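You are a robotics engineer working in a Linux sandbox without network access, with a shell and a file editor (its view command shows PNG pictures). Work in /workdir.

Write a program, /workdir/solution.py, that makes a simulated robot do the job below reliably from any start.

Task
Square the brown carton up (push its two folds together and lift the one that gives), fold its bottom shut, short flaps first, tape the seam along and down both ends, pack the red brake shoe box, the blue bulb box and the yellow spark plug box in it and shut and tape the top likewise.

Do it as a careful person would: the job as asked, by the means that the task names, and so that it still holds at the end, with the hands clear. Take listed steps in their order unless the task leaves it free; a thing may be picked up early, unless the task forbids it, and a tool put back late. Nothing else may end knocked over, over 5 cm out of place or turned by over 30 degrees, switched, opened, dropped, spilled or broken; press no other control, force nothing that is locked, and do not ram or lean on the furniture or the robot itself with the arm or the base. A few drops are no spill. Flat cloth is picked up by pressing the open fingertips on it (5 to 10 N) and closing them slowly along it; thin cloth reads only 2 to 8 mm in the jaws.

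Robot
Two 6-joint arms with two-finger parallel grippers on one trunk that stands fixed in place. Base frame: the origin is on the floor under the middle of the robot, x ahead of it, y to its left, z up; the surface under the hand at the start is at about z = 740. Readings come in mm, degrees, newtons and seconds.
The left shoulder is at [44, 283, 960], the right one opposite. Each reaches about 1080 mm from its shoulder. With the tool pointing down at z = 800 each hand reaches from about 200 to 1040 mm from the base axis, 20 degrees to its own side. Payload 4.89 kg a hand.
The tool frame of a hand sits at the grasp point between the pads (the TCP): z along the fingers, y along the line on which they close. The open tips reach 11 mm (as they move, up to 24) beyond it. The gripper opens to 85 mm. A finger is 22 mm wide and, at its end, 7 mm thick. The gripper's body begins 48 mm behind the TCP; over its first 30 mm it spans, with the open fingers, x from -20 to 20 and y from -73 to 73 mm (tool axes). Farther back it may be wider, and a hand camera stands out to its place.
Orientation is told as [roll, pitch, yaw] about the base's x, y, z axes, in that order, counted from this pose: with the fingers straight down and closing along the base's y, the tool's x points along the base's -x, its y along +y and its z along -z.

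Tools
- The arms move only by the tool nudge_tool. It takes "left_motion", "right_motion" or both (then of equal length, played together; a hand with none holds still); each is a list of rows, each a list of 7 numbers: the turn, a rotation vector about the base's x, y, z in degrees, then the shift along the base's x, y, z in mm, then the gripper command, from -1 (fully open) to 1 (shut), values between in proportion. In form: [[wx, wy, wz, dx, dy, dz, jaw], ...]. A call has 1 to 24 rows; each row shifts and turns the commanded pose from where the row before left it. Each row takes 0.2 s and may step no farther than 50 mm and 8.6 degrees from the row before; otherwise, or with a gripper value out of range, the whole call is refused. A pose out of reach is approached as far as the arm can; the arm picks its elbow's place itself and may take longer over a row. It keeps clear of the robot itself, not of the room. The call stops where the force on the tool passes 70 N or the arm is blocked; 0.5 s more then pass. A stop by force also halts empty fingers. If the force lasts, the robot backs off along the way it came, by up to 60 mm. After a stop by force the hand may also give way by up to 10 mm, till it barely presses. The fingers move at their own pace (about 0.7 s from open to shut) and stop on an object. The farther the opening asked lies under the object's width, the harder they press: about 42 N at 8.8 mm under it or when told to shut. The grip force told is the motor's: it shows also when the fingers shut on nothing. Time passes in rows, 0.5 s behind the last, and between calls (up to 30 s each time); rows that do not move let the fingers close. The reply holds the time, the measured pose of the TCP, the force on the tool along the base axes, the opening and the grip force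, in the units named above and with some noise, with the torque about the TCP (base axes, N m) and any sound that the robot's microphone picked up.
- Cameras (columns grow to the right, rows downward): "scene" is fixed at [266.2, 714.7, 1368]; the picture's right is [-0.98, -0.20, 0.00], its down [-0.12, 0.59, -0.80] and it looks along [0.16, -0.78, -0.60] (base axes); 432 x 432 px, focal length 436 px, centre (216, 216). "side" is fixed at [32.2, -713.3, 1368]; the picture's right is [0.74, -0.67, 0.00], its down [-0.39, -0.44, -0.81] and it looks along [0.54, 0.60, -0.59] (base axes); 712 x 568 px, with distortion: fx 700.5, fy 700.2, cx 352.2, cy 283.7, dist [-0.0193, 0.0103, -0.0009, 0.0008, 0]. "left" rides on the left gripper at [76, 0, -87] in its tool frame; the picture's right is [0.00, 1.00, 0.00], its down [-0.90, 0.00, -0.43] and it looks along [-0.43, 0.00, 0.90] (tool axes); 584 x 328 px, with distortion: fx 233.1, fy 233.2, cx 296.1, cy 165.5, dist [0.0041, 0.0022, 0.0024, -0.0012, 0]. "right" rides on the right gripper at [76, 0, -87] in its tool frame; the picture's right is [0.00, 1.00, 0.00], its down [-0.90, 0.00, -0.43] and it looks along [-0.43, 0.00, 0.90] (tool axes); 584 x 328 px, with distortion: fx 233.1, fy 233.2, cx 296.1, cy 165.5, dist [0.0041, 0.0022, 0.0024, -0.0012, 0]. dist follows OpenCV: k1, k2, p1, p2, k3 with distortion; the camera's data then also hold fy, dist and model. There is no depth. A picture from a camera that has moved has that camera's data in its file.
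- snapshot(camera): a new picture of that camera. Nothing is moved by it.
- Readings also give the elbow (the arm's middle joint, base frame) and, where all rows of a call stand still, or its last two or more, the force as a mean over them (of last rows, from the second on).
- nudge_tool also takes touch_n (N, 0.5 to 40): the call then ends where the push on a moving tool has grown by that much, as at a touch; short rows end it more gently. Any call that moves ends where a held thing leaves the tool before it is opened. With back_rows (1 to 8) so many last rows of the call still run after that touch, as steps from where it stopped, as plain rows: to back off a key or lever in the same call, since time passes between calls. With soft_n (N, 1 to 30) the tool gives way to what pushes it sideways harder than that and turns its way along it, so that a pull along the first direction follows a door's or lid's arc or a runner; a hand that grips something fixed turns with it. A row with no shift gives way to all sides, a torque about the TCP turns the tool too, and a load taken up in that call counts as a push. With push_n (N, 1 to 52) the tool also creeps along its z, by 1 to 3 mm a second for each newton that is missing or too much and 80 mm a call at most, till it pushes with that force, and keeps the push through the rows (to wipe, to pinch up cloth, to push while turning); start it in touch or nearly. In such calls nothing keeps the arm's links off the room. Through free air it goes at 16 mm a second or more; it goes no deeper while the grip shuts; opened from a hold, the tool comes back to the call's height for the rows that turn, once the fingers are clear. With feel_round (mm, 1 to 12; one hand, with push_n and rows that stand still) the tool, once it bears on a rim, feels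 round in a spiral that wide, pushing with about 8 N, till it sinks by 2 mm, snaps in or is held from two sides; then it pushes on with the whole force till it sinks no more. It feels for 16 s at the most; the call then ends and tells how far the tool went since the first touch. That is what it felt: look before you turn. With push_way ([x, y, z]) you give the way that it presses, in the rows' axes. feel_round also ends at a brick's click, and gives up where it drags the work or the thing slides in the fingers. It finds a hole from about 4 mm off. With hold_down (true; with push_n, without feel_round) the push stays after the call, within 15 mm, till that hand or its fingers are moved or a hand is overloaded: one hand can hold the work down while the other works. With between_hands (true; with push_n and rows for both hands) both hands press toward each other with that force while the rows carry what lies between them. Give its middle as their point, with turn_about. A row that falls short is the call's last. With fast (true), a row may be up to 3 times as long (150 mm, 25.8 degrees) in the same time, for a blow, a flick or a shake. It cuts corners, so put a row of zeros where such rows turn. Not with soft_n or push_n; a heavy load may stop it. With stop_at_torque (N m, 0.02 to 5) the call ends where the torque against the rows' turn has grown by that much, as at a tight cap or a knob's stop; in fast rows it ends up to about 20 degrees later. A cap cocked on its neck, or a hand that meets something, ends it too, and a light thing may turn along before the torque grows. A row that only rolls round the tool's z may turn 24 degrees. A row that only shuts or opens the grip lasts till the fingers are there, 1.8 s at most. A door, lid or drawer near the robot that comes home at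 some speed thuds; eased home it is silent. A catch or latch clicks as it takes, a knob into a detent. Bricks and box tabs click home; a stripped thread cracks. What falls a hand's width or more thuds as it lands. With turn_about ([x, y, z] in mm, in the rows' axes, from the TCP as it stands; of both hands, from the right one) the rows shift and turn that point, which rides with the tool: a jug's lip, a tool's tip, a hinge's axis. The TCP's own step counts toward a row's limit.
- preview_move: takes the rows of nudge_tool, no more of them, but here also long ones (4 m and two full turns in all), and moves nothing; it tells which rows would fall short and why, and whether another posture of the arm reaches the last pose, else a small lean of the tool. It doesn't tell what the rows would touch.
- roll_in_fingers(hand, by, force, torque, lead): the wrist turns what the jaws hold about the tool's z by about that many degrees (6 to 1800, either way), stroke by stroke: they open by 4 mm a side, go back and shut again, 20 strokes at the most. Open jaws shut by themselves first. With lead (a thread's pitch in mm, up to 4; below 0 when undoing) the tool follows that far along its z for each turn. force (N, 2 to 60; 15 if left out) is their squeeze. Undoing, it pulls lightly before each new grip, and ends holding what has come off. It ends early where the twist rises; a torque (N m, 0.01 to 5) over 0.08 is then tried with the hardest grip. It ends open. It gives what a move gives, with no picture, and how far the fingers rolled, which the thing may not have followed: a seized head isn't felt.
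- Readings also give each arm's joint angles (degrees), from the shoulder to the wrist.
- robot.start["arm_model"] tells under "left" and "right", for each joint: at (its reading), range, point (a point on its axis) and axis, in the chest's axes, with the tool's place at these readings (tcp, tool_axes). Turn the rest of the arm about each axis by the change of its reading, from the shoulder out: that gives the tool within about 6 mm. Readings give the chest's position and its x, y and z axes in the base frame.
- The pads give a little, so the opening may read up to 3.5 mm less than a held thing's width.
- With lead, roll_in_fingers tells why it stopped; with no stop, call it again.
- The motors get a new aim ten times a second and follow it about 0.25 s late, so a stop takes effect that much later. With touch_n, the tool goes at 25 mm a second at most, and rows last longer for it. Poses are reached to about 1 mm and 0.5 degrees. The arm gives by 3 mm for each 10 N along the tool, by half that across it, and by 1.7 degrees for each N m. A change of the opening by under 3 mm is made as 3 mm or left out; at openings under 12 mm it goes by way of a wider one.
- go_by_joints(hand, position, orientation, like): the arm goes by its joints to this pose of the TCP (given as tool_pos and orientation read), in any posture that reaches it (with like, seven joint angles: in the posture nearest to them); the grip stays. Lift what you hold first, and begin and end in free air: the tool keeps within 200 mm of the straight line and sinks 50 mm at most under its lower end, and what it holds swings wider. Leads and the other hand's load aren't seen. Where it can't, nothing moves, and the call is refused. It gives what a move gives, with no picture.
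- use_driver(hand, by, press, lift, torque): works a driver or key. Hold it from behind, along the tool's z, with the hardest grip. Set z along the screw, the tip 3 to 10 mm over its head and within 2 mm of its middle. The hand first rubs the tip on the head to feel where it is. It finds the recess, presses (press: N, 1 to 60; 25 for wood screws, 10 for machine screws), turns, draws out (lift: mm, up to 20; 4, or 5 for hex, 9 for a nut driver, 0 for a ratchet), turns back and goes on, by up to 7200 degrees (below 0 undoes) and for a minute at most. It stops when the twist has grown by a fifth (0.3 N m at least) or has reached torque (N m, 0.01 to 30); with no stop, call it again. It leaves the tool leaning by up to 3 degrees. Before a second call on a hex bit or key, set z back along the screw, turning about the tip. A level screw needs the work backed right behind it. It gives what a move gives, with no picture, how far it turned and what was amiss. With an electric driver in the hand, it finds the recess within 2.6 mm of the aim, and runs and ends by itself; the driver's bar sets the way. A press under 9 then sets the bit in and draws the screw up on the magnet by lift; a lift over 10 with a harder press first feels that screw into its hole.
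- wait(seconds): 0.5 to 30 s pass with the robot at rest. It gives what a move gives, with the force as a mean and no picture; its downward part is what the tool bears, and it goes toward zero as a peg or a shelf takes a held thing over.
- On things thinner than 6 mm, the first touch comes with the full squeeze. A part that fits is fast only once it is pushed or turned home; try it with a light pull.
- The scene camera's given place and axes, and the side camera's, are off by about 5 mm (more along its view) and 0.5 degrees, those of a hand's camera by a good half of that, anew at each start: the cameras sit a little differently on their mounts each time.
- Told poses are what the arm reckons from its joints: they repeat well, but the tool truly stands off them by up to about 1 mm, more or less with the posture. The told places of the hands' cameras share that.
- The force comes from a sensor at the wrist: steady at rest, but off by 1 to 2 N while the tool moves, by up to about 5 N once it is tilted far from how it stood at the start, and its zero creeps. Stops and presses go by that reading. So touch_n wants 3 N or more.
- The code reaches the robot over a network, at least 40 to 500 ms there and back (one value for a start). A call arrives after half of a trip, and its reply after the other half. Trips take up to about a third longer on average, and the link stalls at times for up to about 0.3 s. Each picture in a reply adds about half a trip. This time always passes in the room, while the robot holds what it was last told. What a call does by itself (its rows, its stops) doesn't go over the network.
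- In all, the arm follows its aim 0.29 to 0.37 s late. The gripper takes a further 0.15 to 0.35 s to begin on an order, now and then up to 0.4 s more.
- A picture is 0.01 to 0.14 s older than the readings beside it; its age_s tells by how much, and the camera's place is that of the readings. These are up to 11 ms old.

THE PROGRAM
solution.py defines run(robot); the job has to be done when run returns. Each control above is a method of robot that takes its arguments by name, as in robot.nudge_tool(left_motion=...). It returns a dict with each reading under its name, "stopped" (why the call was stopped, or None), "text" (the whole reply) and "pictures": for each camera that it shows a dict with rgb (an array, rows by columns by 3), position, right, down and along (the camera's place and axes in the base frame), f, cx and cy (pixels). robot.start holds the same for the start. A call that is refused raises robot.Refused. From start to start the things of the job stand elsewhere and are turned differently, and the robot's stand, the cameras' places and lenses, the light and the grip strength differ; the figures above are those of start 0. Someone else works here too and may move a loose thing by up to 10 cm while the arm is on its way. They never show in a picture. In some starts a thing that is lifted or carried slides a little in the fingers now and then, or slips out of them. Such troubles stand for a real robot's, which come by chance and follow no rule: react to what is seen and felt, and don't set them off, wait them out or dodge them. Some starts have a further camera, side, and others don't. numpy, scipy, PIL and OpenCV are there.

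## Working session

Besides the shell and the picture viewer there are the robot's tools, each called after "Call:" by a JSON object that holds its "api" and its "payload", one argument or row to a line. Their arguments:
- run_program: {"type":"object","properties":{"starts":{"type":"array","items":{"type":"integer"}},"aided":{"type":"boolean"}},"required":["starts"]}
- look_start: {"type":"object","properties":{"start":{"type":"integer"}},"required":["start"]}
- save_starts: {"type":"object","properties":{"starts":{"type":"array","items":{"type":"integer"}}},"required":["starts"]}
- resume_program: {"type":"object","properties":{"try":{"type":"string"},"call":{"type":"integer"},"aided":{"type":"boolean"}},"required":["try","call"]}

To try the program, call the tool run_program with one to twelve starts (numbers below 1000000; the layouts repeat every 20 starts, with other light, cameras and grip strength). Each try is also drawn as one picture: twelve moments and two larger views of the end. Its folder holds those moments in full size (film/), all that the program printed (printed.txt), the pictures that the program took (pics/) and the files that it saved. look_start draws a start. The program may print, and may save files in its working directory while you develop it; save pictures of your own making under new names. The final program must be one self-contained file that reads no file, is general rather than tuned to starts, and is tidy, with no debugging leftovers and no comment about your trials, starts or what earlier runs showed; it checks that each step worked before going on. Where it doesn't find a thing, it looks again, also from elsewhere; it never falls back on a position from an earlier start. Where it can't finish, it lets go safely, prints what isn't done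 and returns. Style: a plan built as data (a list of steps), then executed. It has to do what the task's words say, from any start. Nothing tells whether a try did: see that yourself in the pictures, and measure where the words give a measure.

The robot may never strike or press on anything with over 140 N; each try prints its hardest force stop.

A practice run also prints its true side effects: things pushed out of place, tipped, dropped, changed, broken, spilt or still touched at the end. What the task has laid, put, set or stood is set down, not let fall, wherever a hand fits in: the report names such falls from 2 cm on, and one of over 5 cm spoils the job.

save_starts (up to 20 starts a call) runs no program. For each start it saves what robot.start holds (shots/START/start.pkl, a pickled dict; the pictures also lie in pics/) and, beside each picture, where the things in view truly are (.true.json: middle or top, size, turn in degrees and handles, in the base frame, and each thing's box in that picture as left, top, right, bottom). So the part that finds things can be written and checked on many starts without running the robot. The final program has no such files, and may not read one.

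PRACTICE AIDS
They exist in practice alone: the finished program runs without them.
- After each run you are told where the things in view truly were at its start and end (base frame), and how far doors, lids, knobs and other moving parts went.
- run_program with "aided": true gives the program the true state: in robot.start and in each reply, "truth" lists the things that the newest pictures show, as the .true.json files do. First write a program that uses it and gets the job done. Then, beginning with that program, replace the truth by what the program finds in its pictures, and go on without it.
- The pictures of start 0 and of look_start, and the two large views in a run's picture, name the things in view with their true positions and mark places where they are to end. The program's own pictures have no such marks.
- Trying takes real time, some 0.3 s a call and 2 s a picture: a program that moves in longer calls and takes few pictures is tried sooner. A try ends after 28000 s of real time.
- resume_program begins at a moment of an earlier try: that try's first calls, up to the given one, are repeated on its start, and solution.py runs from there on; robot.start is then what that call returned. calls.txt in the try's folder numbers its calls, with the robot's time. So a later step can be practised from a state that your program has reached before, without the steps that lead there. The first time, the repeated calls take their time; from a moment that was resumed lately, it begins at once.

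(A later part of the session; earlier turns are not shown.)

Call:
{"api": "run_program", "payload": {
  "starts": [79,83,88,87,84,91,94,97],
  "aided": true
}}

```text
start 79: the program ran to its end; ended at 1104 s after 582 calls; force stops 0; side effects: none; picture: runs/067_start79/film.png
truly, at the start (base frame, mm): brown carton middle [371.0, -127.0, 742.0], turned -81.0 degrees; red brake shoe box middle [386.0, 264.0, 776.0], turned 21.0 degrees; brown carton inside top [327.0, -134.0, 828.0], turned -81.0 degrees; blue bulb box middle [412.0, 178.0, 780.0], turned 17.0 degrees; yellow spark plug box middle [437.0, 97.0, 771.0], turned 14.0 degrees; brown carton back top flap middle [490.0, -281.0, 752.0], turned to 0.0 degrees (shut 90.0, open 0.0); spares board middle [412.0, 178.0, 749.0], turned 17.0 degrees; carton leaflet middle [827.0, -229.0, 873.0], turned -103.0 degrees; brown carton back wall middle [397.0, -295.0, 752.0], turned to 178.0 degrees (shut 90.0, open 0.0); brown carton front top flap middle [464.0, -113.0, 742.0], turned to 0.0 degrees (shut 90.0, open 0.0); brown carton left top flap middle [454.0, -79.0, 749.0], turned to 0.0 degrees (shut 90.0, open 0.0); water tub middle [816.0, 250.0, 767.0], turned -90.0 degrees; brown carton back bottom flap middle [305.0, -310.0, 752.0], turned to 0.0 degrees (shut 90.0, open 0.0); brown carton right bottom flap middle [314.0, -344.0, 745.0], turned to -0.0 degrees (shut 90.0, open 0.0); brown carton left wall middle [365.0, -93.0, 749.0], turned to 2.0 degrees (shut 90.0, open 0.0); red tape gun middle [484.0, -594.0, 769.0], turned 6.0 degrees
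truly, at the end (base frame, mm): brown carton middle [533.0, -293.0, 792.0], turned -125.0 degrees; brown carton right top flap middle [415.0, -307.0, 839.0], turned to 90.0 degrees (shut 90.0, open 0.0); brown carton right wall middle [390.0, -343.0, 792.0], turned to 88.7 degrees (shut 90.0, open 0.0); red tape gun middle [483.0, -597.0, 769.0], turned 7.0 degrees; brown carton front top flap middle [498.0, -268.0, 843.0], turned to 90.3 degrees (shut 90.0, open 0.0); spares board middle [422.0, 180.0, 749.0], turned 21.0 degrees; brown carton back top flap middle [425.0, -220.0, 843.0], turned to 90.3 degrees (shut 90.0, open 0.0)
truly, parts that move: brown carton back top flap turns from 90 (shut) to 0 (open) degrees: 0 at the start, -0.6 to 90.3 on the way, 90.3 at the end; brown carton back wall turns from 90 (shut) to 0 (open) degrees: 178 at the start, 45 to 178 on the way, 91.3 at the end; brown carton front top flap turns from 90 (shut) to 0 (open) degrees: 0 at the start, -1.8 to 90.3 on the way, 90.3 at the end; brown carton left top flap turns from 90 (shut) to 0 (open) degrees: 0 at the start, 0 to 119.4 on the way, 90 at the end; brown carton back bottom flap turns from 90 (shut) to 0 (open) degrees: 0 at the start, 0 to 90.3 on the way, 90 at the end; brown carton right bottom flap turns from 90 (shut) to 0 (open) degrees: -0 at the start, -0 to 150 on the way, 89.8 at the end; brown carton left wall turns from 90 (shut) to 0 (open) degrees: 2 at the start, 2 to 135 on the way, 88.7 at the end; brown carton front bottom flap turns from 90 (shut) to 0 (open) degrees: 0 at the start, 0 to 90.3 on the way, 90 at the end
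[124 283s] TROUBLE tape (0,) a move was stopped: stopped in row 9 (left hand): the held thing left the tool; the commanded pose is now the measured one
[219 453s] TROUBLE tape (0,) a move was stopped: stopped in row 24 (right hand): the held thing left the tool; the commanded pose is now the measured one
[582 1104s] all done

start 83: the program ran to its end; ended at 1205 s after 653 calls; force stops 0; side effects: spares carton back top is still touched; spares carton front top is still touched; parcel gun is still touched; box shoes was dropped, not set down; red brake shoe box was let fall 19 cm into its place; picture: runs/067_start83/film.png
truly, at the start (base frame, mm): red brake shoe box middle [378.0, 136.0, 776.0], turned 96.0 degrees; brown carton inside top [336.0, -115.0, 828.0], turned -90.0 degrees; blue bulb box middle [468.0, 139.0, 780.0], turned 92.0 degrees; yellow spark plug box middle [553.0, 142.0, 771.0], turned 89.0 degrees; carton leaflet middle [836.0, -200.0, 873.0], turned -90.0 degrees; water tub middle [766.0, 300.0, 767.0], turned -90.0 degrees; brown carton back top flap middle [475.0, -285.0, 752.0], turned to 0.0 degrees (shut 90.0, open 0.0); spares board middle [468.0, 139.0, 749.0], turned 92.0 degrees; brown carton right top flap middle [471.0, -320.0, 745.0], turned to -0.0 degrees (shut 90.0, open 0.0); brown carton front top flap middle [475.0, -115.0, 742.0], turned to 0.0 degrees (shut 90.0, open 0.0); brown carton left top flap middle [471.0, -80.0, 749.0], turned to 0.0 degrees (shut 90.0, open 0.0); brown carton back wall middle [381.0, -285.0, 752.0], turned to 178.0 degrees (shut 90.0, open 0.0); brown carton right wall middle [381.0, -320.0, 745.0], turned to 2.0 degrees (shut 90.0, open 0.0); red tape gun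 middle [411.0, -540.0, 769.0], turned 0.0 degrees
truly, at the end (base frame, mm): brown carton middle [491.0, -308.0, 792.0], turned -126.0 degrees; red brake shoe box middle [412.0, -284.0, 764.0], turned 176.0 degrees; brown carton right top flap middle [373.0, -321.0, 839.0], turned to 90.0 degrees (shut 90.0, open 0.0); red tape gun middle [550.0, -92.0, 980.0], turned -9.0 degrees; brown carton back top flap middle [384.0, -234.0, 843.0], turned to 90.3 degrees (shut 90.0, open 0.0); brown carton right wall middle [348.0, -357.0, 792.0], turned to 88.6 degrees (shut 90.0, open 0.0); brown carton front top flap middle [456.0, -282.0, 843.0], turned to 90.3 degrees (shut 90.0, open 0.0); brown carton back wall middle [349.0, -209.0, 792.0], turned to 91.4 degrees (shut 90.0, open 0.0); brown carton left top flap middle [467.0, -195.0, 839.0], turned to 90.0 degrees (shut 90.0, open 0.0); carton leaflet middle [836.0, -200.0, 873.0], turned -90.0 degrees; spares board middle [468.0, 139.0, 749.0], turned 92.0 degrees
truly, parts that move: brown carton back top flap turns from 90 (shut) to 0 (open) degrees: 0 at the start, -0.2 to 90.3 on the way, 90.3 at the end; brown carton right top flap turns from 90 (shut) to 0 (open) degrees: -0 at the start, -0 to 109.3 on the way, 90 at the end; brown carton front top flap turns from 90 (shut) to 0 (open) degrees: 0 at the start, -0.7 to 90.3 on the way, 90.3 at the end; brown carton left top flap turns from 90 (shut) to 0 (open) degrees: 0 at the start, 0 to 119.4 on the way, 90 at the end; brown carton back wall turns from 90 (shut) to 0 (open) degrees: 178 at the start, 45 to 178 on the way, 91.4 at the end; brown carton right wall turns from 90 (shut) to 0 (open) degrees: 2 at the start, 2 to 135 on the way, 88.6 at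 the end; brown carton right bottom flap turns from 90 (shut) to 0 (open) degrees: -0 at the start, -0 to 148.2 on the way, 89.8 at the end; brown carton back bottom flap turns from 90 (shut) to 0 (open) degrees: 0 at the start, 0 to 90.3 on the way, 90 at the end
[164 338s] TROUBLE tape (0,) no tape is heard coming off the roll
[235 450s] TROUBLE tape (0,) no tape is heard coming off the roll
[283 529s] TROUBLE tape (0,) the gun has turned in the fingers
[325 605s] TROUBLE tape (0,) the gun has turned in the fingers
[368 683s] TROUBLE tape (0,) the gun has turned in the fingers
[534 971s] TROUBLE pack ('red',) injected
[652 1204s] TROUBLE tape (1,) the gun has turned in the fingers
Traceback (most recent call last):
  File "solution.py", line 2078, in steps
    if not job.do(*entry): job.say('GAVE UP at',k,brief=True); break
           ~~~~~~^^^^^^^^
  File "solution.py", line 1386, in do
    trouble = self.attempt(step, *details)
  File "solution.py", line 1986, in attempt
    if s.troubles>=s.most or s.read['t']>1700: raise KeyError('enough')
                                               ^^^^^^^^^^^^^^^^^^^^^^^^
KeyError: 'enough'

start 88: the program ran to its end; ended at 925 s after 457 calls; force stops 0; side effects: box bulb was dropped, not set down; blue bulb box was let fall 21 cm into its place; picture: runs/067_start88/film.png
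truly, at the start (base frame, mm): brown carton middle [419.0, -169.0, 742.0], turned -88.0 degrees; red brake shoe box middle [429.0, 83.0, 776.0], turned 141.0 degrees; brown carton inside top [375.0, -171.0, 828.0], turned -88.0 degrees; blue bulb box middle [489.0, 150.0, 780.0], turned 138.0 degrees; yellow spark plug box middle [546.0, 213.0, 771.0], turned 134.0 degrees; water tub middle [816.0, 250.0, 767.0], turned -90.0 degrees; brown carton back top flap middle [519.0, -336.0, 752.0], turned to 0.0 degrees (shut 90.0, open 0.0); brown carton right top flap middle [517.0, -371.0, 745.0], turned to -0.0 degrees (shut 90.0, open 0.0); spares board middle [489.0, 150.0, 749.0], turned 138.0 degrees; brown carton back wall middle [425.0, -339.0, 752.0], turned to 178.0 degrees (shut 90.0, open 0.0); brown carton front top flap middle [513.0, -166.0, 742.0], turned to 0.0 degrees (shut 90.0, open 0.0); brown carton left top flap middle [508.0, -131.0, 749.0], turned to 0.0 degrees (shut 90.0, open 0.0); brown carton right wall middle [427.0, -375.0, 745.0], turned to 2.0 degrees (shut 90.0, open 0.0); brown carton left wall middle [418.0, -134.0, 749.0], turned to 2.0 degrees (shut 90.0, open 0.0); brown carton back bottom flap middle [332.0, -343.0, 752.0], turned to 0.0 degrees (shut 90.0, open 0.0); brown carton right bottom flap middle [337.0, -378.0, 745.0], turned to -0.0 degrees (shut 90.0, open 0.0)
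truly, at the end (base frame, mm): brown carton middle [533.0, -298.0, 792.0], turned -126.0 degrees; brown carton right top flap middle [415.0, -312.0, 839.0], turned to 90.0 degrees (shut 90.0, open 0.0); brown carton right wall middle [390.0, -347.0, 792.0], turned to 88.7 degrees (shut 90.0, open 0.0); brown carton front top flap middle [498.0, -273.0, 843.0], turned to 90.3 degrees (shut 90.0, open 0.0); red tape gun middle [486.0, -608.0, 769.0], turned -6.0 degrees; brown carton back top flap middle [425.0, -225.0, 843.0], turned to 90.3 degrees (shut 90.0, open 0.0); spares board middle [489.0, 150.0, 749.0], turned 138.0 degrees
truly, parts that move: brown carton back top flap turns from 90 (shut) to 0 (open) degrees: 0 at the start, -0.3 to 90.3 on the way, 90.3 at the end; brown carton right top flap turns from 90 (shut) to 0 (open) degrees: -0 at the start, -0 to 120.6 on the way, 90 at the end; brown carton back wall turns from 90 (shut) to 0 (open) degrees: 178 at the start, 45 to 178 on the way, 91.3 at the end; brown carton front top flap turns from 90 (shut) to 0 (open) degrees: 0 at the start, -0.8 to 90.3 on the way, 90.3 at the end; brown carton left top flap turns from 90 (shut) to 0 (open) degrees: 0 at the start, 0 to 117 on the way, 90 at the end; brown carton right wall turns from 90 (shut) to 0 (open) degrees: 2 at the start, 2 to 135 on the way, 88.7 at the end; brown carton left wall turns from 90 (shut) to 0 (open) degrees: 2 at the start, 2 to 135 on the way, 88.7 at the end; brown carton back bottom flap turns from 90 (shut) to 0 (open) degrees: 0 at the start, 0 to 90.3 on the way, 90 at the end
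[288 597s] TROUBLE pack ('blue',) injected
[457 924s] all done

start 87: the program ran to its end; ended at 1156 s after 516 calls; force stops 0; side effects: box shoes was dropped, not set down; red brake shoe box was let fall 18 cm into its place; picture: runs/067_start87/film.png
truly, at the start (base frame, mm): brown carton middle [418.0, -37.0, 742.0], turned -99.0 degrees; red brake shoe box middle [526.0, 261.0, 776.0], turned -79.0 degrees; brown carton inside top [374.0, -30.0, 828.0], turned -99.0 degrees; blue bulb box middle [437.0, 250.0, 780.0], turned -83.0 degrees; yellow spark plug box middle [353.0, 240.0, 771.0], turned -86.0 degrees; brown carton front top flap middle [511.0, -51.0, 742.0], turned to 0.0 degrees (shut 90.0, open 0.0); brown carton left top flap middle [512.0, -15.0, 749.0], turned to 0.0 degrees (shut 90.0, open 0.0); brown carton back top flap middle [486.0, -219.0, 752.0], turned to 0.0 degrees (shut 90.0, open 0.0); brown carton left wall middle [423.0, -2.0, 749.0], turned to 2.0 degrees (shut 90.0, open 0.0); brown carton right top flap middle [476.0, -253.0, 745.0], turned to -0.0 degrees (shut 90.0, open 0.0); brown carton back wall middle [393.0, -205.0, 752.0], turned to 178.0 degrees (shut 90.0, open 0.0); carton leaflet middle [837.0, -19.0, 873.0], turned -84.0 degrees; spares board middle [437.0, 250.0, 749.0], turned -83.0 degrees; brown carton right wall middle [387.0, -239.0, 745.0], turned to 2.0 degrees (shut 90.0, open 0.0); brown carton left bottom flap middle [334.0, 12.0, 749.0], turned to 0.0 degrees (shut 90.0, open 0.0); brown carton front bottom flap middle [325.0, -23.0, 742.0], turned to 0.0 degrees (shut 90.0, open 0.0)
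truly, at the end (base frame, mm): brown carton middle [503.0, -106.0, 792.0], turned -125.0 degrees; red tape gun middle [519.0, -491.0, 769.0], turned 5.0 degrees; spares board middle [437.0, 250.0, 749.0], turned -83.0 degrees
truly, parts that move: brown carton front top flap turns from 90 (shut) to 0 (open) degrees: 0 at the start, -0.4 to 90.3 on the way, 90.3 at the end; brown carton left top flap turns from 90 (shut) to 0 (open) degrees: 0 at the start, -0.7 to 117.5 on the way, 90 at the end; brown carton back top flap turns from 90 (shut) to 0 (open) degrees: 0 at the start, -0.2 to 90.3 on the way, 90.3 at the end; brown carton left wall turns from 90 (shut) to 0 (open) degrees: 2 at the start, 2 to 135 on the way, 88.7 at the end; brown carton right top flap turns from 90 (shut) to 0 (open) degrees: -0 at the start, -0 to 119.9 on the way, 90 at the end; brown carton back wall turns from 90 (shut) to 0 (open) degrees: 178 at the start, 45 to 178 on the way, 91.3 at the end; brown carton right wall turns from 90 (shut) to 0 (open) degrees: 2 at the start, 2 to 135 on the way, 88.7 at the end; brown carton left bottom flap turns from 90 (shut) to 0 (open) degrees: 0 at the start, 0 to 148.7 on the way, 89.8 at the end
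[242 569s] TROUBLE pack ('red',) injected
[409 929s] TROUBLE tape (1,) no tape is heard coming off the roll
[516 1155s] all done

start 84: the program ran to its end; ended at 918 s after 442 calls; force stops 0; side effects: box bulb was dropped, not set down; box plug was dropped, not set down; blue bulb box was let fall 16 cm into its place; yellow spark plug box was let fall 5 cm into its place; picture: runs/067_start84/film.png
truly, at the start (base frame, mm): brown carton middle [337.0, -189.0, 742.0], turned -77.0 degrees; red brake shoe box middle [474.0, 174.0, 776.0], turned -45.0 degrees; brown carton inside top [293.0, -199.0, 828.0], turned -77.0 degrees; blue bulb box middle [407.0, 115.0, 780.0], turned -49.0 degrees; yellow spark plug box middle [343.0, 58.0, 771.0], turned -52.0 degrees; carton leaflet middle [772.0, -300.0, 873.0], turned -108.0 degrees; brown carton back top flap middle [467.0, -332.0, 752.0], turned to 0.0 degrees (shut 90.0, open 0.0); spares board middle [407.0, 115.0, 749.0], turned -49.0 degrees; brown carton back wall middle [376.0, -354.0, 752.0], turned to 178.0 degrees (shut 90.0, open 0.0); water tub middle [766.0, 200.0, 767.0], turned -90.0 degrees; red tape gun middle [430.0, -648.0, 769.0], turned -7.0 degrees; brown carton left top flap middle [416.0, -134.0, 749.0], turned to 0.0 degrees (shut 90.0, open 0.0); brown carton front top flap middle [428.0, -167.0, 742.0], turned to 0.0 degrees (shut 90.0, open 0.0); brown carton back bottom flap middle [285.0, -376.0, 752.0], turned to 0.0 degrees (shut 90.0, open 0.0); brown carton left wall middle [328.0, -155.0, 749.0], turned to 2.0 degrees (shut 90.0, open 0.0)
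truly, at the end (base frame, mm): brown carton middle [487.0, -312.0, 793.0], turned -126.0 degrees; blue bulb box middle [442.0, -238.0, 805.0], turned 20.0 degrees; yellow spark plug box middle [428.0, -179.0, 793.0], turned 72.0 degrees; brown carton right top flap middle [343.0, -363.0, 883.0], turned to -0.0 degrees (shut 90.0, open 0.0); brown carton right wall middle [343.0, -363.0, 793.0], turned to 88.1 degrees (shut 90.0, open 0.0); brown carton front top flap middle [486.0, -312.0, 887.0], turned to 0.5 degrees (shut 90.0, open 0.0); brown carton back top flap middle [342.0, -215.0, 886.0], turned to 0.3 degrees (shut 90.0, open 0.0); brown carton right bottom flap middle [368.0, -327.0, 746.0], turned to 89.8 degrees (shut 90.0, open 0.0); brown carton back wall middle [342.0, -216.0, 792.0], turned to 91.9 degrees (shut 90.0, open 0.0); brown carton left top flap middle [485.0, -165.0, 883.0], turned to -0.0 degrees (shut 90.0, open 0.0); red tape gun middle [431.0, -648.0, 769.0], turned -7.0 degrees; brown carton left wall middle [486.0, -165.0, 793.0], turned to 88.1 degrees (shut 90.0, open 0.0)
truly, parts that move: brown carton back top flap turns from 90 (shut) to 0 (open) degrees: 0 at the start, -0.2 to 2.7 on the way, 0.3 at the end; brown carton back wall turns from 90 (shut) to 0 (open) degrees: 178 at the start, 45 to 178 on the way, 91.9 at the end; brown carton left top flap turns from 90 (shut) to 0 (open) degrees: 0 at the start, 0 to 0 on the way, -0 at the end; brown carton front top flap turns from 90 (shut) to 0 (open) degrees: 0 at the start, -0.9 to 1.3 on the way, 0.5 at the end; brown carton back bottom flap turns from 90 (shut) to 0 (open) degrees: 0 at the start, 0 to 90.3 on the way, 89.8 at the end; brown carton left wall turns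 from 90 (shut) to 0 (open) degrees: 2 at the start, 2 to 135 on the way, 88.1 at the end; brown carton front bottom flap turns from 90 (shut) to 0 (open) degrees: 0 at the start, 0 to 90.3 on the way, 90 at the end; brown carton left bottom flap turns from 90 (shut) to 0 (open) degrees: 0 at the start, 0 to 148.4 on the way, 89.7 at the end
[275 582s] TROUBLE stand (1,) the carton does not stand at its place
[310 654s] TROUBLE stand (1,) a pose is out of reach of the right hand
[395 834s] TROUBLE pack ('blue',) injected
[415 873s] TROUBLE pack ('yellow',) injected
[433 907s] TROUBLE pack ('yellow',) the left hand cannot get there
[437 913s] TROUBLE pack ('yellow',) the left hand cannot get there
[441 917s] TROUBLE pack ('yellow',) the left hand cannot get there
Traceback (most recent call last):
  File "solution.py", line 2078, in steps
    if not job.do(*entry): job.say('GAVE UP at',k,brief=True); break
           ~~~~~~^^^^^^^^
  File "solution.py", line 1386, in do
    trouble = self.attempt(step, *details)
  File "solution.py", line 1986, in attempt
    if s.troubles>=s.most or s.read['t']>1700: raise KeyError('enough')
                                               ^^^^^^^^^^^^^^^^^^^^^^^^
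KeyError: 'enough'

start 91: the program ran to its end; ended at 974 s after 522 calls; force stops 0; side effects: none; picture: runs/067_start91/film.png
truly, at the start (base frame, mm): brown carton middle [381.0, -140.0, 742.0], turned -92.0 degrees; red brake shoe box middle [464.0, 116.0, 776.0], turned -87.0 degrees; brown carton inside top [337.0, -139.0, 828.0], turned -92.0 degrees; blue bulb box middle [374.0, 117.0, 780.0], turned -91.0 degrees; yellow spark plug box middle [289.0, 117.0, 771.0], turned -94.0 degrees; carton leaflet middle [767.0, -201.0, 873.0], turned -99.0 degrees; spares board middle [374.0, 117.0, 749.0], turned -91.0 degrees; brown carton back top flap middle [470.0, -313.0, 752.0], turned to 0.0 degrees (shut 90.0, open 0.0); brown carton right top flap middle [465.0, -348.0, 745.0], turned to -0.0 degrees (shut 90.0, open 0.0); water tub middle [766.0, 300.0, 767.0], turned -90.0 degrees; brown carton left top flap middle [472.0, -108.0, 749.0], turned to 0.0 degrees (shut 90.0, open 0.0); brown carton front top flap middle [475.0, -143.0, 742.0], turned to 0.0 degrees (shut 90.0, open 0.0); brown carton back wall middle [376.0, -310.0, 752.0], turned to 178.0 degrees (shut 90.0, open 0.0); brown carton right wall middle [375.0, -345.0, 745.0], turned to 2.0 degrees (shut 90.0, open 0.0); brown carton left wall middle [382.0, -105.0, 749.0], turned to 2.0 degrees (shut 90.0, open 0.0); red tape gun middle [389.0, -544.0, 769.0], turned -1.0 degrees
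truly, at the end (base frame, mm): brown carton middle [489.0, -277.0, 792.0], turned -124.0 degrees; red tape gun middle [353.0, -546.0, 769.0], turned -1.0 degrees; brown carton right top flap middle [371.0, -294.0, 839.0], turned to 90.0 degrees (shut 90.0, open 0.0); brown carton right wall middle [348.0, -330.0, 792.0], turned to 88.7 degrees (shut 90.0, open 0.0); brown carton front top flap middle [453.0, -252.0, 843.0], turned to 90.3 degrees (shut 90.0, open 0.0); brown carton back top flap middle [379.0, -206.0, 843.0], turned to 90.3 degrees (shut 90.0, open 0.0)
truly, parts that move: brown carton back top flap turns from 90 (shut) to 0 (open) degrees: 0 at the start, -0.1 to 90.3 on the way, 90.3 at the end; brown carton right top flap turns from 90 (shut) to 0 (open) degrees: -0 at the start, -0 to 119.3 on the way, 90 at the end; brown carton left top flap turns from 90 (shut) to 0 (open) degrees: 0 at the start, 0 to 117.2 on the way, 90 at the end; brown carton front top flap turns from 90 (shut) to 0 (open) degrees: 0 at the start, -0.7 to 90.3 on the way, 90.3 at the end; brown carton back wall turns from 90 (shut) to 0 (open) degrees: 178 at the start, 45 to 178 on the way, 91.3 at the end; brown carton right wall turns from 90 (shut) to 0 (open) degrees: 2 at the start, 2 to 135 on the way, 88.7 at the end; brown carton left wall turns from 90 (shut) to 0 (open) degrees: 2 at the start, 2 to 135 on the way, 88.7 at the end; brown carton back bottom flap turns from 90 (shut) to 0 (open) degrees: 0 at the start, 0 to 90.3 on the way, 90 at the end
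[132 281s] TROUBLE tape (0,) the gun has turned in the fingers
[353 661s] TROUBLE pack ('yellow',) a move was stopped: stopped in row 4 (left hand): the held thing left the tool; the commanded pose is now the measured one
[522 974s] all done

start 94: the program ran to its end; ended at 995 s after 538 calls; force stops 0; side effects: none; picture: runs/067_start94/film.png
truly, at the start (base frame, mm): brown carton middle [433.0, -199.0, 742.0], turned -92.0 degrees; red brake shoe box middle [424.0, 138.0, 776.0], turned 115.0 degrees; brown carton inside top [388.0, -197.0, 828.0], turned -92.0 degrees; blue bulb box middle [508.0, 170.0, 780.0], turned 111.0 degrees; yellow spark plug box middle [587.0, 201.0, 771.0], turned 108.0 degrees; brown carton back top flap middle [520.0, -372.0, 752.0], turned to 0.0 degrees (shut 90.0, open 0.0); spares board middle [508.0, 170.0, 749.0], turned 111.0 degrees; brown carton right top flap middle [515.0, -407.0, 745.0], turned to -0.0 degrees (shut 90.0, open 0.0); brown carton back wall middle [426.0, -368.0, 752.0], turned to 178.0 degrees (shut 90.0, open 0.0); brown carton right wall middle [425.0, -404.0, 745.0], turned to 2.0 degrees (shut 90.0, open 0.0); brown carton front top flap middle [526.0, -202.0, 742.0], turned to 0.0 degrees (shut 90.0, open 0.0); brown carton back bottom flap middle [333.0, -365.0, 752.0], turned to 0.0 degrees (shut 90.0, open 0.0); brown carton left top flap middle [524.0, -167.0, 749.0], turned to 0.0 degrees (shut 90.0, open 0.0); brown carton right bottom flap middle [335.0, -400.0, 745.0], turned to -0.0 degrees (shut 90.0, open 0.0); red tape gun middle [440.0, -592.0, 769.0], turned 8.0 degrees; brown carton left wall middle [434.0, -163.0, 749.0], turned to 2.0 degrees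 (shut 90.0, open 0.0)
truly, at the end (base frame, mm): brown carton middle [526.0, -269.0, 792.0], turned -125.0 degrees; brown carton right top flap middle [408.0, -284.0, 839.0], turned to 90.0 degrees (shut 90.0, open 0.0); red tape gun middle [467.0, -585.0, 769.0], turned 7.0 degrees; brown carton right wall middle [384.0, -320.0, 792.0], turned to 88.7 degrees (shut 90.0, open 0.0); brown carton front top flap middle [491.0, -244.0, 843.0], turned to 90.3 degrees (shut 90.0, open 0.0); spares board middle [508.0, 170.0, 749.0], turned 111.0 degrees; brown carton back top flap middle [418.0, -197.0, 843.0], turned to 90.3 degrees (shut 90.0, open 0.0)
truly, parts that move: brown carton back top flap turns from 90 (shut) to 0 (open) degrees: 0 at the start, -0.5 to 90.3 on the way, 90.3 at the end; brown carton right top flap turns from 90 (shut) to 0 (open) degrees: -0 at the start, -0 to 119.7 on the way, 90 at the end; brown carton back wall turns from 90 (shut) to 0 (open) degrees: 178 at the start, 45 to 178 on the way, 91.3 at the end; brown carton right wall turns from 90 (shut) to 0 (open) degrees: 2 at the start, 2 to 135 on the way, 88.7 at the end; brown carton front top flap turns from 90 (shut) to 0 (open) degrees: 0 at the start, -1 to 90.3 on the way, 90.3 at the end; brown carton back bottom flap turns from 90 (shut) to 0 (open) degrees: 0 at the start, 0 to 90.3 on the way, 90 at the end; brown carton left top flap turns from 90 (shut) to 0 (open) degrees: 0 at the start, 0 to 118.5 on the way, 90 at the end; brown carton right bottom flap turns from 90 (shut) to 0 (open) degrees: -0 at the start, -0 to 148.5 on the way, 89.8 at the end
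[421 801s] TROUBLE tape (1,) no tape is heard coming off the roll
[538 995s] all done

start 97: the program ran to its end; ended at 786 s after 425 calls; force stops 0; side effects: none; picture: runs/067_start97/film.png
truly, at the start (base frame, mm): brown carton middle [355.0, -119.0, 742.0], turned -89.0 degrees; red brake shoe box middle [442.0, 284.0, 776.0], turned -25.0 degrees; brown carton inside top [310.0, -120.0, 828.0], turned -89.0 degrees; blue bulb box middle [398.0, 206.0, 780.0], turned -29.0 degrees; yellow spark plug box middle [357.0, 131.0, 771.0], turned -32.0 degrees; carton leaflet middle [787.0, -106.0, 873.0], turned -71.0 degrees; water tub middle [766.0, 300.0, 767.0], turned -90.0 degrees; brown carton back top flap middle [453.0, -286.0, 752.0], turned to 0.0 degrees (shut 90.0, open 0.0); brown carton right top flap middle [450.0, -321.0, 745.0], turned to -0.0 degrees (shut 90.0, open 0.0); brown carton front top flap middle [449.0, -116.0, 742.0], turned to 0.0 degrees (shut 90.0, open 0.0); brown carton left top flap middle [444.0, -81.0, 749.0], turned to 0.0 degrees (shut 90.0, open 0.0); spares board middle [398.0, 206.0, 749.0], turned -29.0 degrees; brown carton back wall middle [359.0, -288.0, 752.0], turned to 178.0 degrees (shut 90.0, open 0.0); brown carton right wall middle [360.0, -324.0, 745.0], turned to 2.0 degrees (shut 90.0, open 0.0); brown carton left wall middle [354.0, -84.0, 749.0], turned to 2.0 degrees (shut 90.0, open 0.0)
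truly, at the end (base frame, mm): brown carton middle [478.0, -266.0, 792.0], turned -120.0 degrees; red tape gun middle [350.0, -560.0, 769.0], turned 0.0 degrees; brown carton right top flap middle [362.0, -291.0, 839.0], turned to 90.0 degrees (shut 90.0, open 0.0); brown carton right wall middle [340.0, -329.0, 792.0], turned to 88.6 degrees (shut 90.0, open 0.0); brown carton front top flap middle [441.0, -244.0, 843.0], turned to 90.3 degrees (shut 90.0, open 0.0); spares board middle [398.0, 206.0, 749.0], turned -29.0 degrees; brown carton back top flap middle [364.0, -204.0, 843.0], turned to 90.3 degrees (shut 90.0, open 0.0)
truly, parts that move: brown carton back top flap turns from 90 (shut) to 0 (open) degrees: 0 at the start, -0.1 to 90.3 on the way, 90.3 at the end; brown carton right top flap turns from 90 (shut) to 0 (open) degrees: -0 at the start, -0 to 118.4 on the way, 90 at the end; brown carton front top flap turns from 90 (shut) to 0 (open) degrees: 0 at the start, -0.3 to 90.3 on the way, 90.3 at the end; brown carton left top flap turns from 90 (shut) to 0 (open) degrees: 0 at the start, 0 to 119.6 on the way, 90 at the end; brown carton back wall turns from 90 (shut) to 0 (open) degrees: 178 at the start, 45 to 178 on the way, 91.4 at the end; brown carton right wall turns from 90 (shut) to 0 (open) degrees: 2 at the start, 2 to 135 on the way, 88.6 at the end; brown carton left wall turns from 90 (shut) to 0 (open) degrees: 2 at the start, 2 to 135 on the way, 88.6 at the end; brown carton right bottom flap turns from 90 (shut) to 0 (open) degrees: -0 at the start, -0 to 148.3 on the way, 89.8 at the end
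[425 786s] all done
```

```bash
cd /workdir; sed -n '/== 5/,/== 6/p' runs/067_start83/log.txt | grep -v "    roller" | grep -v "fit tape gun ([123]" | cut -c1-170
```

```text
[105 241s] == 5 tape the bottom wall 489 {'nudge_tool': 283, 'snapshot': 89, 'wait': 34}
[108 246s]   fit carton (90,-180,[88,88,53,53,0,0,0,0]) (418, -255, 55) q0.90 n17795 err [-1.5, 1.3] 0.4
[108 246s]   fit carton (90,-180,[90,90,90,90,0,0,0,0]) (416, -256, -125) q0.95 n15983 err [-3.0, 0.3] 0.1
[115 261s] held [0.4, -0.2, -3.1]
[119 265s]   fit carton (90,-180,[90,90,90,90,0,0,0,0]) (417, -255, 58) q0.87 n26668 err [1.5, -1.4] 0.3
[124 274s]   fit tape gun (0,) (314, -558, 0) q0.88 n7157 err [-3.8, -0.5] 0.2
[126 278s]   touch right 0.0 [-0.1, -0.2, 1.2] 
[131 289s] gun in hand [-4.6, -9.7, -1.9] g0 10 N 20.8 true [-3.8, -9.8, -0.9] w 22.0
[135 296s] gun in hand [-4.6, -9.7, -1.9] g0 10 N 20.5 true [-3.6, -9.6, -1.2] w 22.0
[138 302s]   touch right 19.9 [0.9, 0.9, -6.0] stopped in row 10 (right hand): the force on the tool change
[145 311s] rolled [-128.0, -1.0, -39.0] [-127.0, -0.0, -5.0] 3
[147 313s] gun in hand [-12.0, -15.0, 0.0] g0 10 N 20.8 true [-5.0, -11.1, -1.7] w 22.0
[150 319s]   touch right 19.8 [0.7, -0.1, -5.3] stopped in row 9 (right hand): the force on the tool changed
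[164 338s] TROUBLE tape (0,) no tape is heard coming off the roll
[165 338s] t164 [342.0, -197.0, 876.0] -124.0 90  bw92 lw88 rw88 bbf72 lbf90 rbf90 fbf46 ltf0 rtf0 ftf0
[167 341s]   touch right 0.0 [1.2, -0.4, -3.9] 
[170 346s] gun in hand [-3.2, -11.0, -2.0] g0 10 N 20.8 true [-2.3, -10.8, -1.2] w 22.0
[173 354s]   touch right 16.4 [0.8, 0.5, -1.5] stopped in row 5 (right hand): the force on the tool changed
[176 358s]   fit tape gun (0,) (304, -558, 1) q0.88 n7071 err [-2.5, -1.3] 0.6
[177 359s]   touch left 0.0 [0.8, -1.1, -1.0] 
[180 361s]   fit carton (90,-180,[90,90,90,90,0,0,0,0]) (411, -248, -123) q0.97 n12595 err [-2.3, 0.2] 0.7
[180 361s]   fit carton (90,-180,[90,90,53,53,0,0,0,0]) (411, -248, -124) q0.94 n14181 err [-2.1, -0.3] 0.2
[187 375s] held [-0.5, -0.7, -2.9]
[192 381s]   fit carton (90,-180,[90,90,90,90,0,0,0,0]) (413, -248, -124) q0.83 n27180 err [0.2, -0.8] 0.3
[196 387s]   fit tape gun (0,) (304, -558, 0) q0.88 n7199 err [-2.3, -1.4] 0.2
[198 392s]   touch right 0.0 [0.0, 0.0, 1.2] 
[203 401s] gun in hand [-4.8, -10.1, -1.8] g0 8 N 21.1 true [-4.3, -10.3, -1.0] w 22.0
[207 408s] gun in hand [-4.8, -10.1, -1.8] g0 8 N 20.4 true [-4.2, -11.0, -1.7] w 22.0
[210 414s]   touch right 18.6 [1.1, 0.4, -5.9] stopped in row 10 (right hand): the force on the tool change
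[216 422s] rolled [-130.0, 0.0, -40.0] [-128.0, 0.0, -5.0] 3
[218 424s] gun in hand [-12.0, -15.0, 0.0] g0 8 N 20.9 true [-5.1, -12.1, -1.7] w 22.0
[221 430s]   touch right 19.7 [0.7, 0.2, -3.7] stopped in row 9 (right hand): the force on the tool changed
[235 450s] TROUBLE tape (0,) no tape is heard coming off the roll
[236 450s] t235 [342.0, -183.0, 876.0] -127.0 90  bw92 lw88 rw88 bbf71 lbf90 rbf90 fbf43 ltf0 rtf0 ftf0
[238 453s]   touch right 0.0 [1.0, -0.3, -4.6] 
[241 458s] gun in hand [-2.4, -10.5, -1.3] g0 8 N 20.7 true [-1.7, -11.5, -0.5] w 22.0
[244 467s]   touch right 15.9 [0.5, 0.0, -1.2] stopped in row 5 (right hand): the force on the tool changed
[247 471s]   fit tape gun (0,) (294, -557, 0) q0.88 n7151 err [-2.4, -1.5] -0.2
[248 472s]   touch left 0.0 [0.9, -1.2, -1.2] 
[251 474s]   fit carton (90,-180,[90,90,90,90,0,0,0,0]) (406, -238, -127) q0.97 n11184 err [-2.1, 0.4] 0.1
[251 474s]   fit carton (90,-180,[90,90,53,53,0,0,0,0]) (406, -238, -127) q0.94 n12959 err [-2.2, 0.7] 0.2
[254 478s]   fit carton (90,-180,[90,90,53,53,0,0,0,0]) (406, -237, -127) q0.95 n13545 err [-2.3, 1.1] 0.4
[254 478s]   fit carton (90,-180,[90,90,90,90,0,0,0,0]) (406, -238, -127) q0.96 n12092 err [-2.2, 0.2] 0.1
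[262 493s] held [0.2, 0.2, -2.6]
[266 497s]   fit carton (90,-180,[90,90,90,90,0,0,0,0]) (410, -236, -126) q0.84 n27130 err [0.7, 0.2] 0.1
[270 505s]   fit tape gun (0,) (295, -558, 0) q0.86 n7217 err [-2.2, -1.1] 0.2
[272 509s]   touch right 0.0 [0.0, -0.2, 1.1] 
[277 518s] gun in hand [-12.0, -15.0, 0.0] g0 6 N 20.6 true [-6.7, -12.7, -4.1] w 22.0
[283 529s] gun in hand [-12.0, -15.0, 0.0] g0 6 N 20.5 true [-7.4, -12.8, -4.3] w 22.0
[283 529s] TROUBLE tape (0,) the gun has turned in the fingers
[284 529s] t283 [340.0, -183.0, 876.0] -126.0 90  bw92 lw88 rw88 bbf90 lbf90 rbf90 fbf90 btf2 rtf0 ftf-1
[286 534s]   touch right 0.0 [0.0, -0.2, -6.1] 
[290 541s] gun in hand [-12.0, -15.0, 0.0] g0 6 N 20.3 true [-6.9, -13.3, -3.8] w 22.0
[292 549s]   touch right 13.3 [0.2, -0.1, -2.5] stopped in row 6 (right hand): the force on the tool changed
[295 552s]   fit tape gun (0,) (281, -557, 0) q0.86 n7108 err [-2.5, -1.2] -0.1
[297 558s]   touch left 0.0 [1.2, -1.6, -1.7] 
[300 560s]   fit carton (90,-180,[90,90,53,53,0,0,0,0]) (407, -234, -125) q0.91 n12836 err [-1.4, 1.7] 0.3
[300 560s]   fit carton (90,-180,[90,90,90,90,0,0,0,0]) (407, -236, -125) q0.94 n12056 err [-1.5, -0.4] -0.4
[307 574s] held [0.6, -0.6, -2.5]
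[311 578s]   fit carton (90,-180,[90,90,90,90,0,0,0,0]) (408, -234, 56) q0.83 n26914 err [1.4, -0.5] -0.2
[314 583s]   fit tape gun (0,) (281, -557, 0) q0.83 n7167 err [-2.4, -1.1] 0.1
[316 588s]   touch right 0.0 [-0.6, 0.1, 0.6] 
[321 597s] gun in hand [-12.0, -15.0, 0.0] g0 2 N 20.8 true [-5.6, -12.4, -2.1] w 22.0
[325 605s] gun in hand [-12.0, -15.0, 0.0] g0 2 N 20.7 true [-6.2, -12.5, -2.2] w 22.0
[325 605s] TROUBLE tape (0,) the gun has turned in the fingers
[326 605s] t325 [337.0, -183.0, 876.0] -124.0 90  bw92 lw88 rw88 bbf90 lbf90 rbf90 fbf90 btf2 rtf0 ftf0
[328 610s]   touch right 0.0 [0.7, -0.5, -6.4] 
[331 615s] gun in hand [-12.0, -15.0, 0.0] g0 2 N 20.6 true [-6.3, -12.6, -2.5] w 22.0
[333 623s]   touch right 14.6 [-0.2, 0.4, -2.0] stopped in row 5 (right hand): the force on the tool changed
[336 627s]   fit tape gun (0,) (267, -557, 0) q0.83 n7046 err [-2.0, -1.4] -0.3
[338 632s]   touch left 0.0 [1.0, -1.1, -1.3] 
[341 634s]   fit carton (90,-180,[90,90,53,53,0,0,0,0]) (406, -231, -123) q0.91 n12672 err [0.1, 2.7] 0.1
[341 634s]   fit carton (90,-180,[90,90,90,90,0,0,0,0]) (406, -234, -124) q0.94 n11839 err [-0.4, 0.2] -0.7
[348 648s] held [0.0, -0.3, -3.0]
[353 654s]   fit carton (90,-180,[90,90,90,90,0,0,0,0]) (406, -233, -123) q0.83 n27179 err [1.3, -1.0] 0.1
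[357 661s]   fit tape gun (0,) (267, -558, 0) q0.81 n7073 err [-1.5, -1.6] -0.0
[359 665s]   touch right 0.0 [-0.1, 0.3, 0.9] 
[364 674s] gun in hand [-12.0, -15.0, 0.0] g0 0 N 20.7 true [-5.5, -12.3, -1.6] w 22.0
[368 683s] gun in hand [-12.0, -15.0, 0.0] g0 0 N 20.5 true [-6.1, -12.6, -1.5] w 22.0
[368 683s] TROUBLE tape (0,) the gun has turned in the fingers
[369 683s] t368 [334.0, -183.0, 876.0] -123.0 90  bw92 lw88 rw88 bbf90 lbf90 rbf90 fbf90 btf1 rtf0 ftf1
[371 687s]   touch right 0.0 [0.8, 0.3, -5.9] 
[376 699s] gun in hand [-12.0, -15.0, 0.0] g0 0 N 19.9 true [-12.0, -14.2, -2.6] w 22.0
[378 707s]   touch right 15.8 [0.1, 0.3, -3.1] stopped in row 5 (right hand): the force on the tool changed
[381 710s]   fit tape gun (0,) (252, -558, 0) q0.81 n6983 err [-2.3, -1.6] -0.3
[383 716s]   touch left 0.0 [1.3, -1.2, -1.6] 
[386 718s]   fit carton (90,-180,[90,90,53,53,0,0,0,0]) (406, -230, -122) q0.92 n12688 err [0.5, 2.9] 0.0
[386 718s]   fit carton (90,-180,[90,90,90,90,0,0,0,0]) (404, -233, -123) q0.95 n11844 err [-0.7, 0.1] -0.6
[393 732s] held [-0.7, 0.3, -2.7]
[397 736s]   fit carton (90,-180,[90,90,90,90,0,0,0,0]) (405, -234, -122) q0.83 n27020 err [1.4, -1.3] -0.3
[401 742s]   fit tape gun (0,) (252, -558, 0) q0.81 n7102 err [-2.2, -1.4] -0.3
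[403 747s]   touch right 0.0 [0.3, -0.4, 0.5] 
[408 756s] gun in hand [1.5, -13.1, 2.5] g0 0 N 20.7 true [1.9, -12.0, 2.4] w 22.0
[413 765s] gun in hand [1.5, -13.1, 2.5] g0 0 N 20.3 true [1.7, -12.0, 2.5] w 22.0
[416 771s]   touch right 18.7 [1.5, 0.8, -6.9] stopped in row 10 (right hand): the force on the tool change
[422 778s] rolled [-129.0, -1.0, -40.0] [-128.0, -0.0, -5.0] 3
[424 780s] gun in hand [1.5, -13.1, 2.5] g0 0 N 20.3 true [1.3, -12.5, 1.8] w 22.0
[427 786s]   touch right 22.5 [0.6, -0.3, -2.4] stopped in row 8 (right hand): the force on the tool changed
[447 820s] held [0.4, 0.5, -3.6]
[449 824s] rolled [-101.0, -0.0, 14.0] [116.0, 0.0, 14.0] 12
[451 827s] gun in hand [1.5, -13.1, 2.5] g0 0 N 20.3 true [1.9, -13.1, 2.7] w 22.0
[454 833s]   touch right 21.3 [1.8, -0.1, -6.2] stopped in row 9 (right hand): the force on the tool changed
[460 840s] rolled [129.0, -1.0, -23.0] [128.0, -1.0, -57.0] 3
[461 844s] heard snap
[462 844s] gun in hand [1.5, -13.1, 2.5] g0 0 N 20.7 true [2.3, -14.0, 1.6] w 22.8
[466 851s] gun in hand [1.5, -13.1, 2.5] g0 0 N 20.2 true [1.7, -14.2, 2.3] w 22.0
[468 859s]   touch right 13.9 [-0.1, 0.0, -2.7] stopped in row 6 (right hand): the force on the tool changed
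[471 863s]   fit tape gun (0,) (242, -559, 0) q0.81 n6861 err [-1.9, -1.5] -0.4
[476 870s]   fit carton (90,-180,[90,90,90,90,0,0,0,0]) (406, -233, 58) q0.93 n15771 err [-0.4, 0.1] 0.4
[476 870s] tape seen [1.0, 1.0, 1.0]
[477 870s] s5 [333.0, -185.0, 876.0] -122.0 90  bw92 lw88 rw88 bbf90 lbf90 rbf90 fbf90 btf2 ltf0 rtf0 ftf0
[477 870s] == 6 stand it upright wall 2012 {'nudge_tool': 1614, 'snapshot': 224, 'wait': 69}
```

```bash
cd /workdir; sed -n '/== 6/,/== 7/p' runs/067_start84/log.txt | cut -c1-170
```

```text
[197 426s] == 6 stand it upright wall 883 {'nudge_tool': 634, 'snapshot': 124, 'wait': 44}
[197 426s] carry (408, -260, -122) -180.0 -> (483, -269, -90) 0 -30.0 room [42.9]
[201 438s]   fit carton (90,-180,[90,90,90,90,0,0,0,0]) (411, -262, -121) q0.90 n16860 err [2.6, -1.4] 1.2
[204 445s] squeeze [22.7, 22.7]
[210 454s]   fit carton (90,-180,[90,90,90,90,0,0,0,0]) (480, -270, -92) q0.91 n16956 err [0.3, -1.5] -0.6
[210 454s] carry (480, -270, -92) -180.0 -> (483, -269, -90) 0 0.0 room [95.2]
[214 464s]   fit carton (90,-180,[90,90,90,90,0,0,0,0]) (478, -272, -91) q0.90 n16474 err [-1.2, -2.6] -0.3
[217 472s] squeeze [25.5, 24.8]
[223 481s]   fit carton (90,-180,[90,90,90,90,0,0,0,0]) (481, -270, -88) q0.90 n16286 err [-3.9, -1.7] 1.4
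[223 481s] carry (481, -270, -88) -180.0 -> (483, -269, -90) 0 0.0 room [89.8]
[227 490s]   fit carton (90,-180,[90,90,90,90,0,0,0,0]) (483, -270, -90) q0.90 n16427 err [-1.2, -1.7] -0.9
[230 497s] squeeze [23.8, 22.0]
[236 507s]   fit carton (90,-180,[90,90,90,90,0,0,0,0]) (481, -270, -88) q0.90 n16341 err [-3.4, -1.0] 0.4
[236 507s] carry (481, -270, -88) -180.0 -> (483, -269, -90) 0 0.0 room [89.9]
[240 516s]   fit carton (90,-180,[90,90,90,90,0,0,0,0]) (484, -270, -90) q0.90 n16461 err [-0.8, -1.0] -1.6
[243 522s] squeeze [25.6, 23.6]
[249 532s]   fit carton (90,-180,[90,90,90,90,0,0,0,0]) (481, -271, -88) q0.90 n16467 err [-2.6, -1.9] 0.1
[249 532s] carry (481, -271, -88) -180.0 -> (483, -269, -90) 0 0.0 room [90.5]
[253 541s]   fit carton (90,-180,[90,90,90,90,0,0,0,0]) (482, -271, -89) q0.90 n16368 err [-1.3, -1.6] -1.4
[256 548s] squeeze [23.9, 23.1]
[262 557s]   fit carton (90,-180,[90,90,90,90,0,0,0,0]) (482, -271, -88) q0.90 n16349 err [-2.9, -2.1] 0.2
[262 557s] carry (482, -271, -88) -180.0 -> (483, -269, -90) 0 0.0 room [90.5]
[266 566s]   fit carton (90,-180,[90,90,90,90,0,0,0,0]) (484, -271, -89) q0.90 n16403 err [-0.8, -2.0] -1.5
[269 572s] squeeze [22.2, 22.5]
[275 582s]   fit carton (90,-180,[90,90,90,90,0,0,0,0]) (481, -270, -87) q0.90 n16417 err [-3.6, -0.8] 0.8
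[275 582s] TROUBLE stand (1,) the carton does not stand at its place
[276 582s] t275 [398.0, -269.0, 876.0] -88.0 90  bw92 lw88 rw88 bbf90 lbf90 rbf90 fbf90 ltf0 rtf0 ftf1
[278 589s]   touch left 0.0 [-1.0, -0.3, -0.7] 
[279 592s]   touch right 0.0 [0.7, -2.4, -0.6] 
[279 592s] carry (481, -270, -87) -180.0 -> (483, -269, -90) 0 0.0 room [89.2]
[284 602s]   fit carton (90,-180,[90,90,90,90,0,0,0,0]) (484, -270, -89) q0.90 n16380 err [-0.1, -0.2] -1.2
[287 608s] squeeze [24.9, 24.6]
[293 618s]   fit carton (90,-180,[90,90,90,90,0,0,0,0]) (481, -272, -89) q0.90 n16386 err [-1.9, -2.6] -0.3
[293 618s] carry (481, -272, -89) -180.0 -> (483, -269, -90) 0 0.0 room [93.0]
[297 627s]   fit carton (90,-180,[90,90,90,90,0,0,0,0]) (480, -273, -89) q0.90 n16397 err [-2.6, -3.6] -0.2
[300 633s] squeeze [23.7, 22.4]
[306 643s]   fit carton (90,-180,[90,90,90,90,0,0,0,0]) (486, -270, -90) q0.90 n16445 err [-0.0, -0.1] -0.7
[306 643s] carry (486, -270, -90) -180.0 -> (483, -269, -90) -90 45.0 room [20.9]
[310 654s]   fit carton (90,-180,[90,90,90,90,0,0,0,0]) (483, -270, -86) q0.91 n17091 err [-3.6, -0.3] 3.4
[310 654s] TROUBLE stand (1,) a pose is out of reach of the right hand
[311 654s] t310 [400.0, -269.0, 876.0] -89.0 90  bw92 lw88 rw88 bbf90 lbf90 rbf90 fbf90 ltf0 rtf0 ftf0
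[313 662s]   touch left 0.0 [-2.0, -1.5, -1.5] 
[314 668s]   touch right 0.0 [0.0, -1.6, -2.7] 
[314 668s] carry (483, -270, -86) -180.0 -> (483, -269, -90) 0 0.0 room [87.1]
[318 678s]   fit carton (90,-180,[90,90,90,90,0,0,0,0]) (487, -269, -90) q0.89 n16223 err [0.4, 1.4] -0.9
[323 684s]   fit carton (90,-180,[90,90,90,90,0,0,0,0]) (483, -272, -88) q0.89 n16206 err [-3.1, -1.8] 0.6
[326 690s] squeeze [22.2, 22.4]
[332 700s]   fit carton (90,-180,[90,90,90,90,0,0,0,0]) (485, -270, -91) q0.90 n16480 err [-0.8, -1.2] -0.7
[332 700s] carry (485, -270, -91) -180.0 -> (483, -269, -90) -90 45.0 room [21.7]
[336 711s]   fit carton (90,-180,[90,90,90,90,0,0,0,0]) (485, -269, -91) q0.91 n17168 err [-1.3, -0.1] -0.6
[339 718s] squeeze [22.6, 22.8]
[345 727s]   fit carton (90,90,[90,90,90,90,0,0,0,0]) (483, -269, -89) q0.91 n17178 err [-1.3, 0.8] -0.3
[345 727s] carry (483, -269, -89) 90.0 -> (414, -264, -125) -90.0 45.0 room [12.5]
[351 742s]   fit carton (90,90,[90,90,90,90,0,0,0,0]) (482, -267, -88) q0.88 n12931 err [-2.4, 2.2] 0.5
[354 749s] squeeze [24.0, 23.8]
[360 758s]   fit carton (90,0,[90,90,90,90,0,0,0,0]) (418, -269, -127) q0.96 n13845 err [3.3, -4.5] -1.0
[361 758s] s6 [487.0, -313.0, 792.0] -126.0 90  bw92 lw88 rw88 bbf90 lbf90 rbf90 fbf90 btf1 ltf0 rtf0 ftf0
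[361 758s] == 7 pack the red brake shoe box wall 1496 {'nudge_tool': 1074, 'snapshot': 209, 'wait': 67}
```

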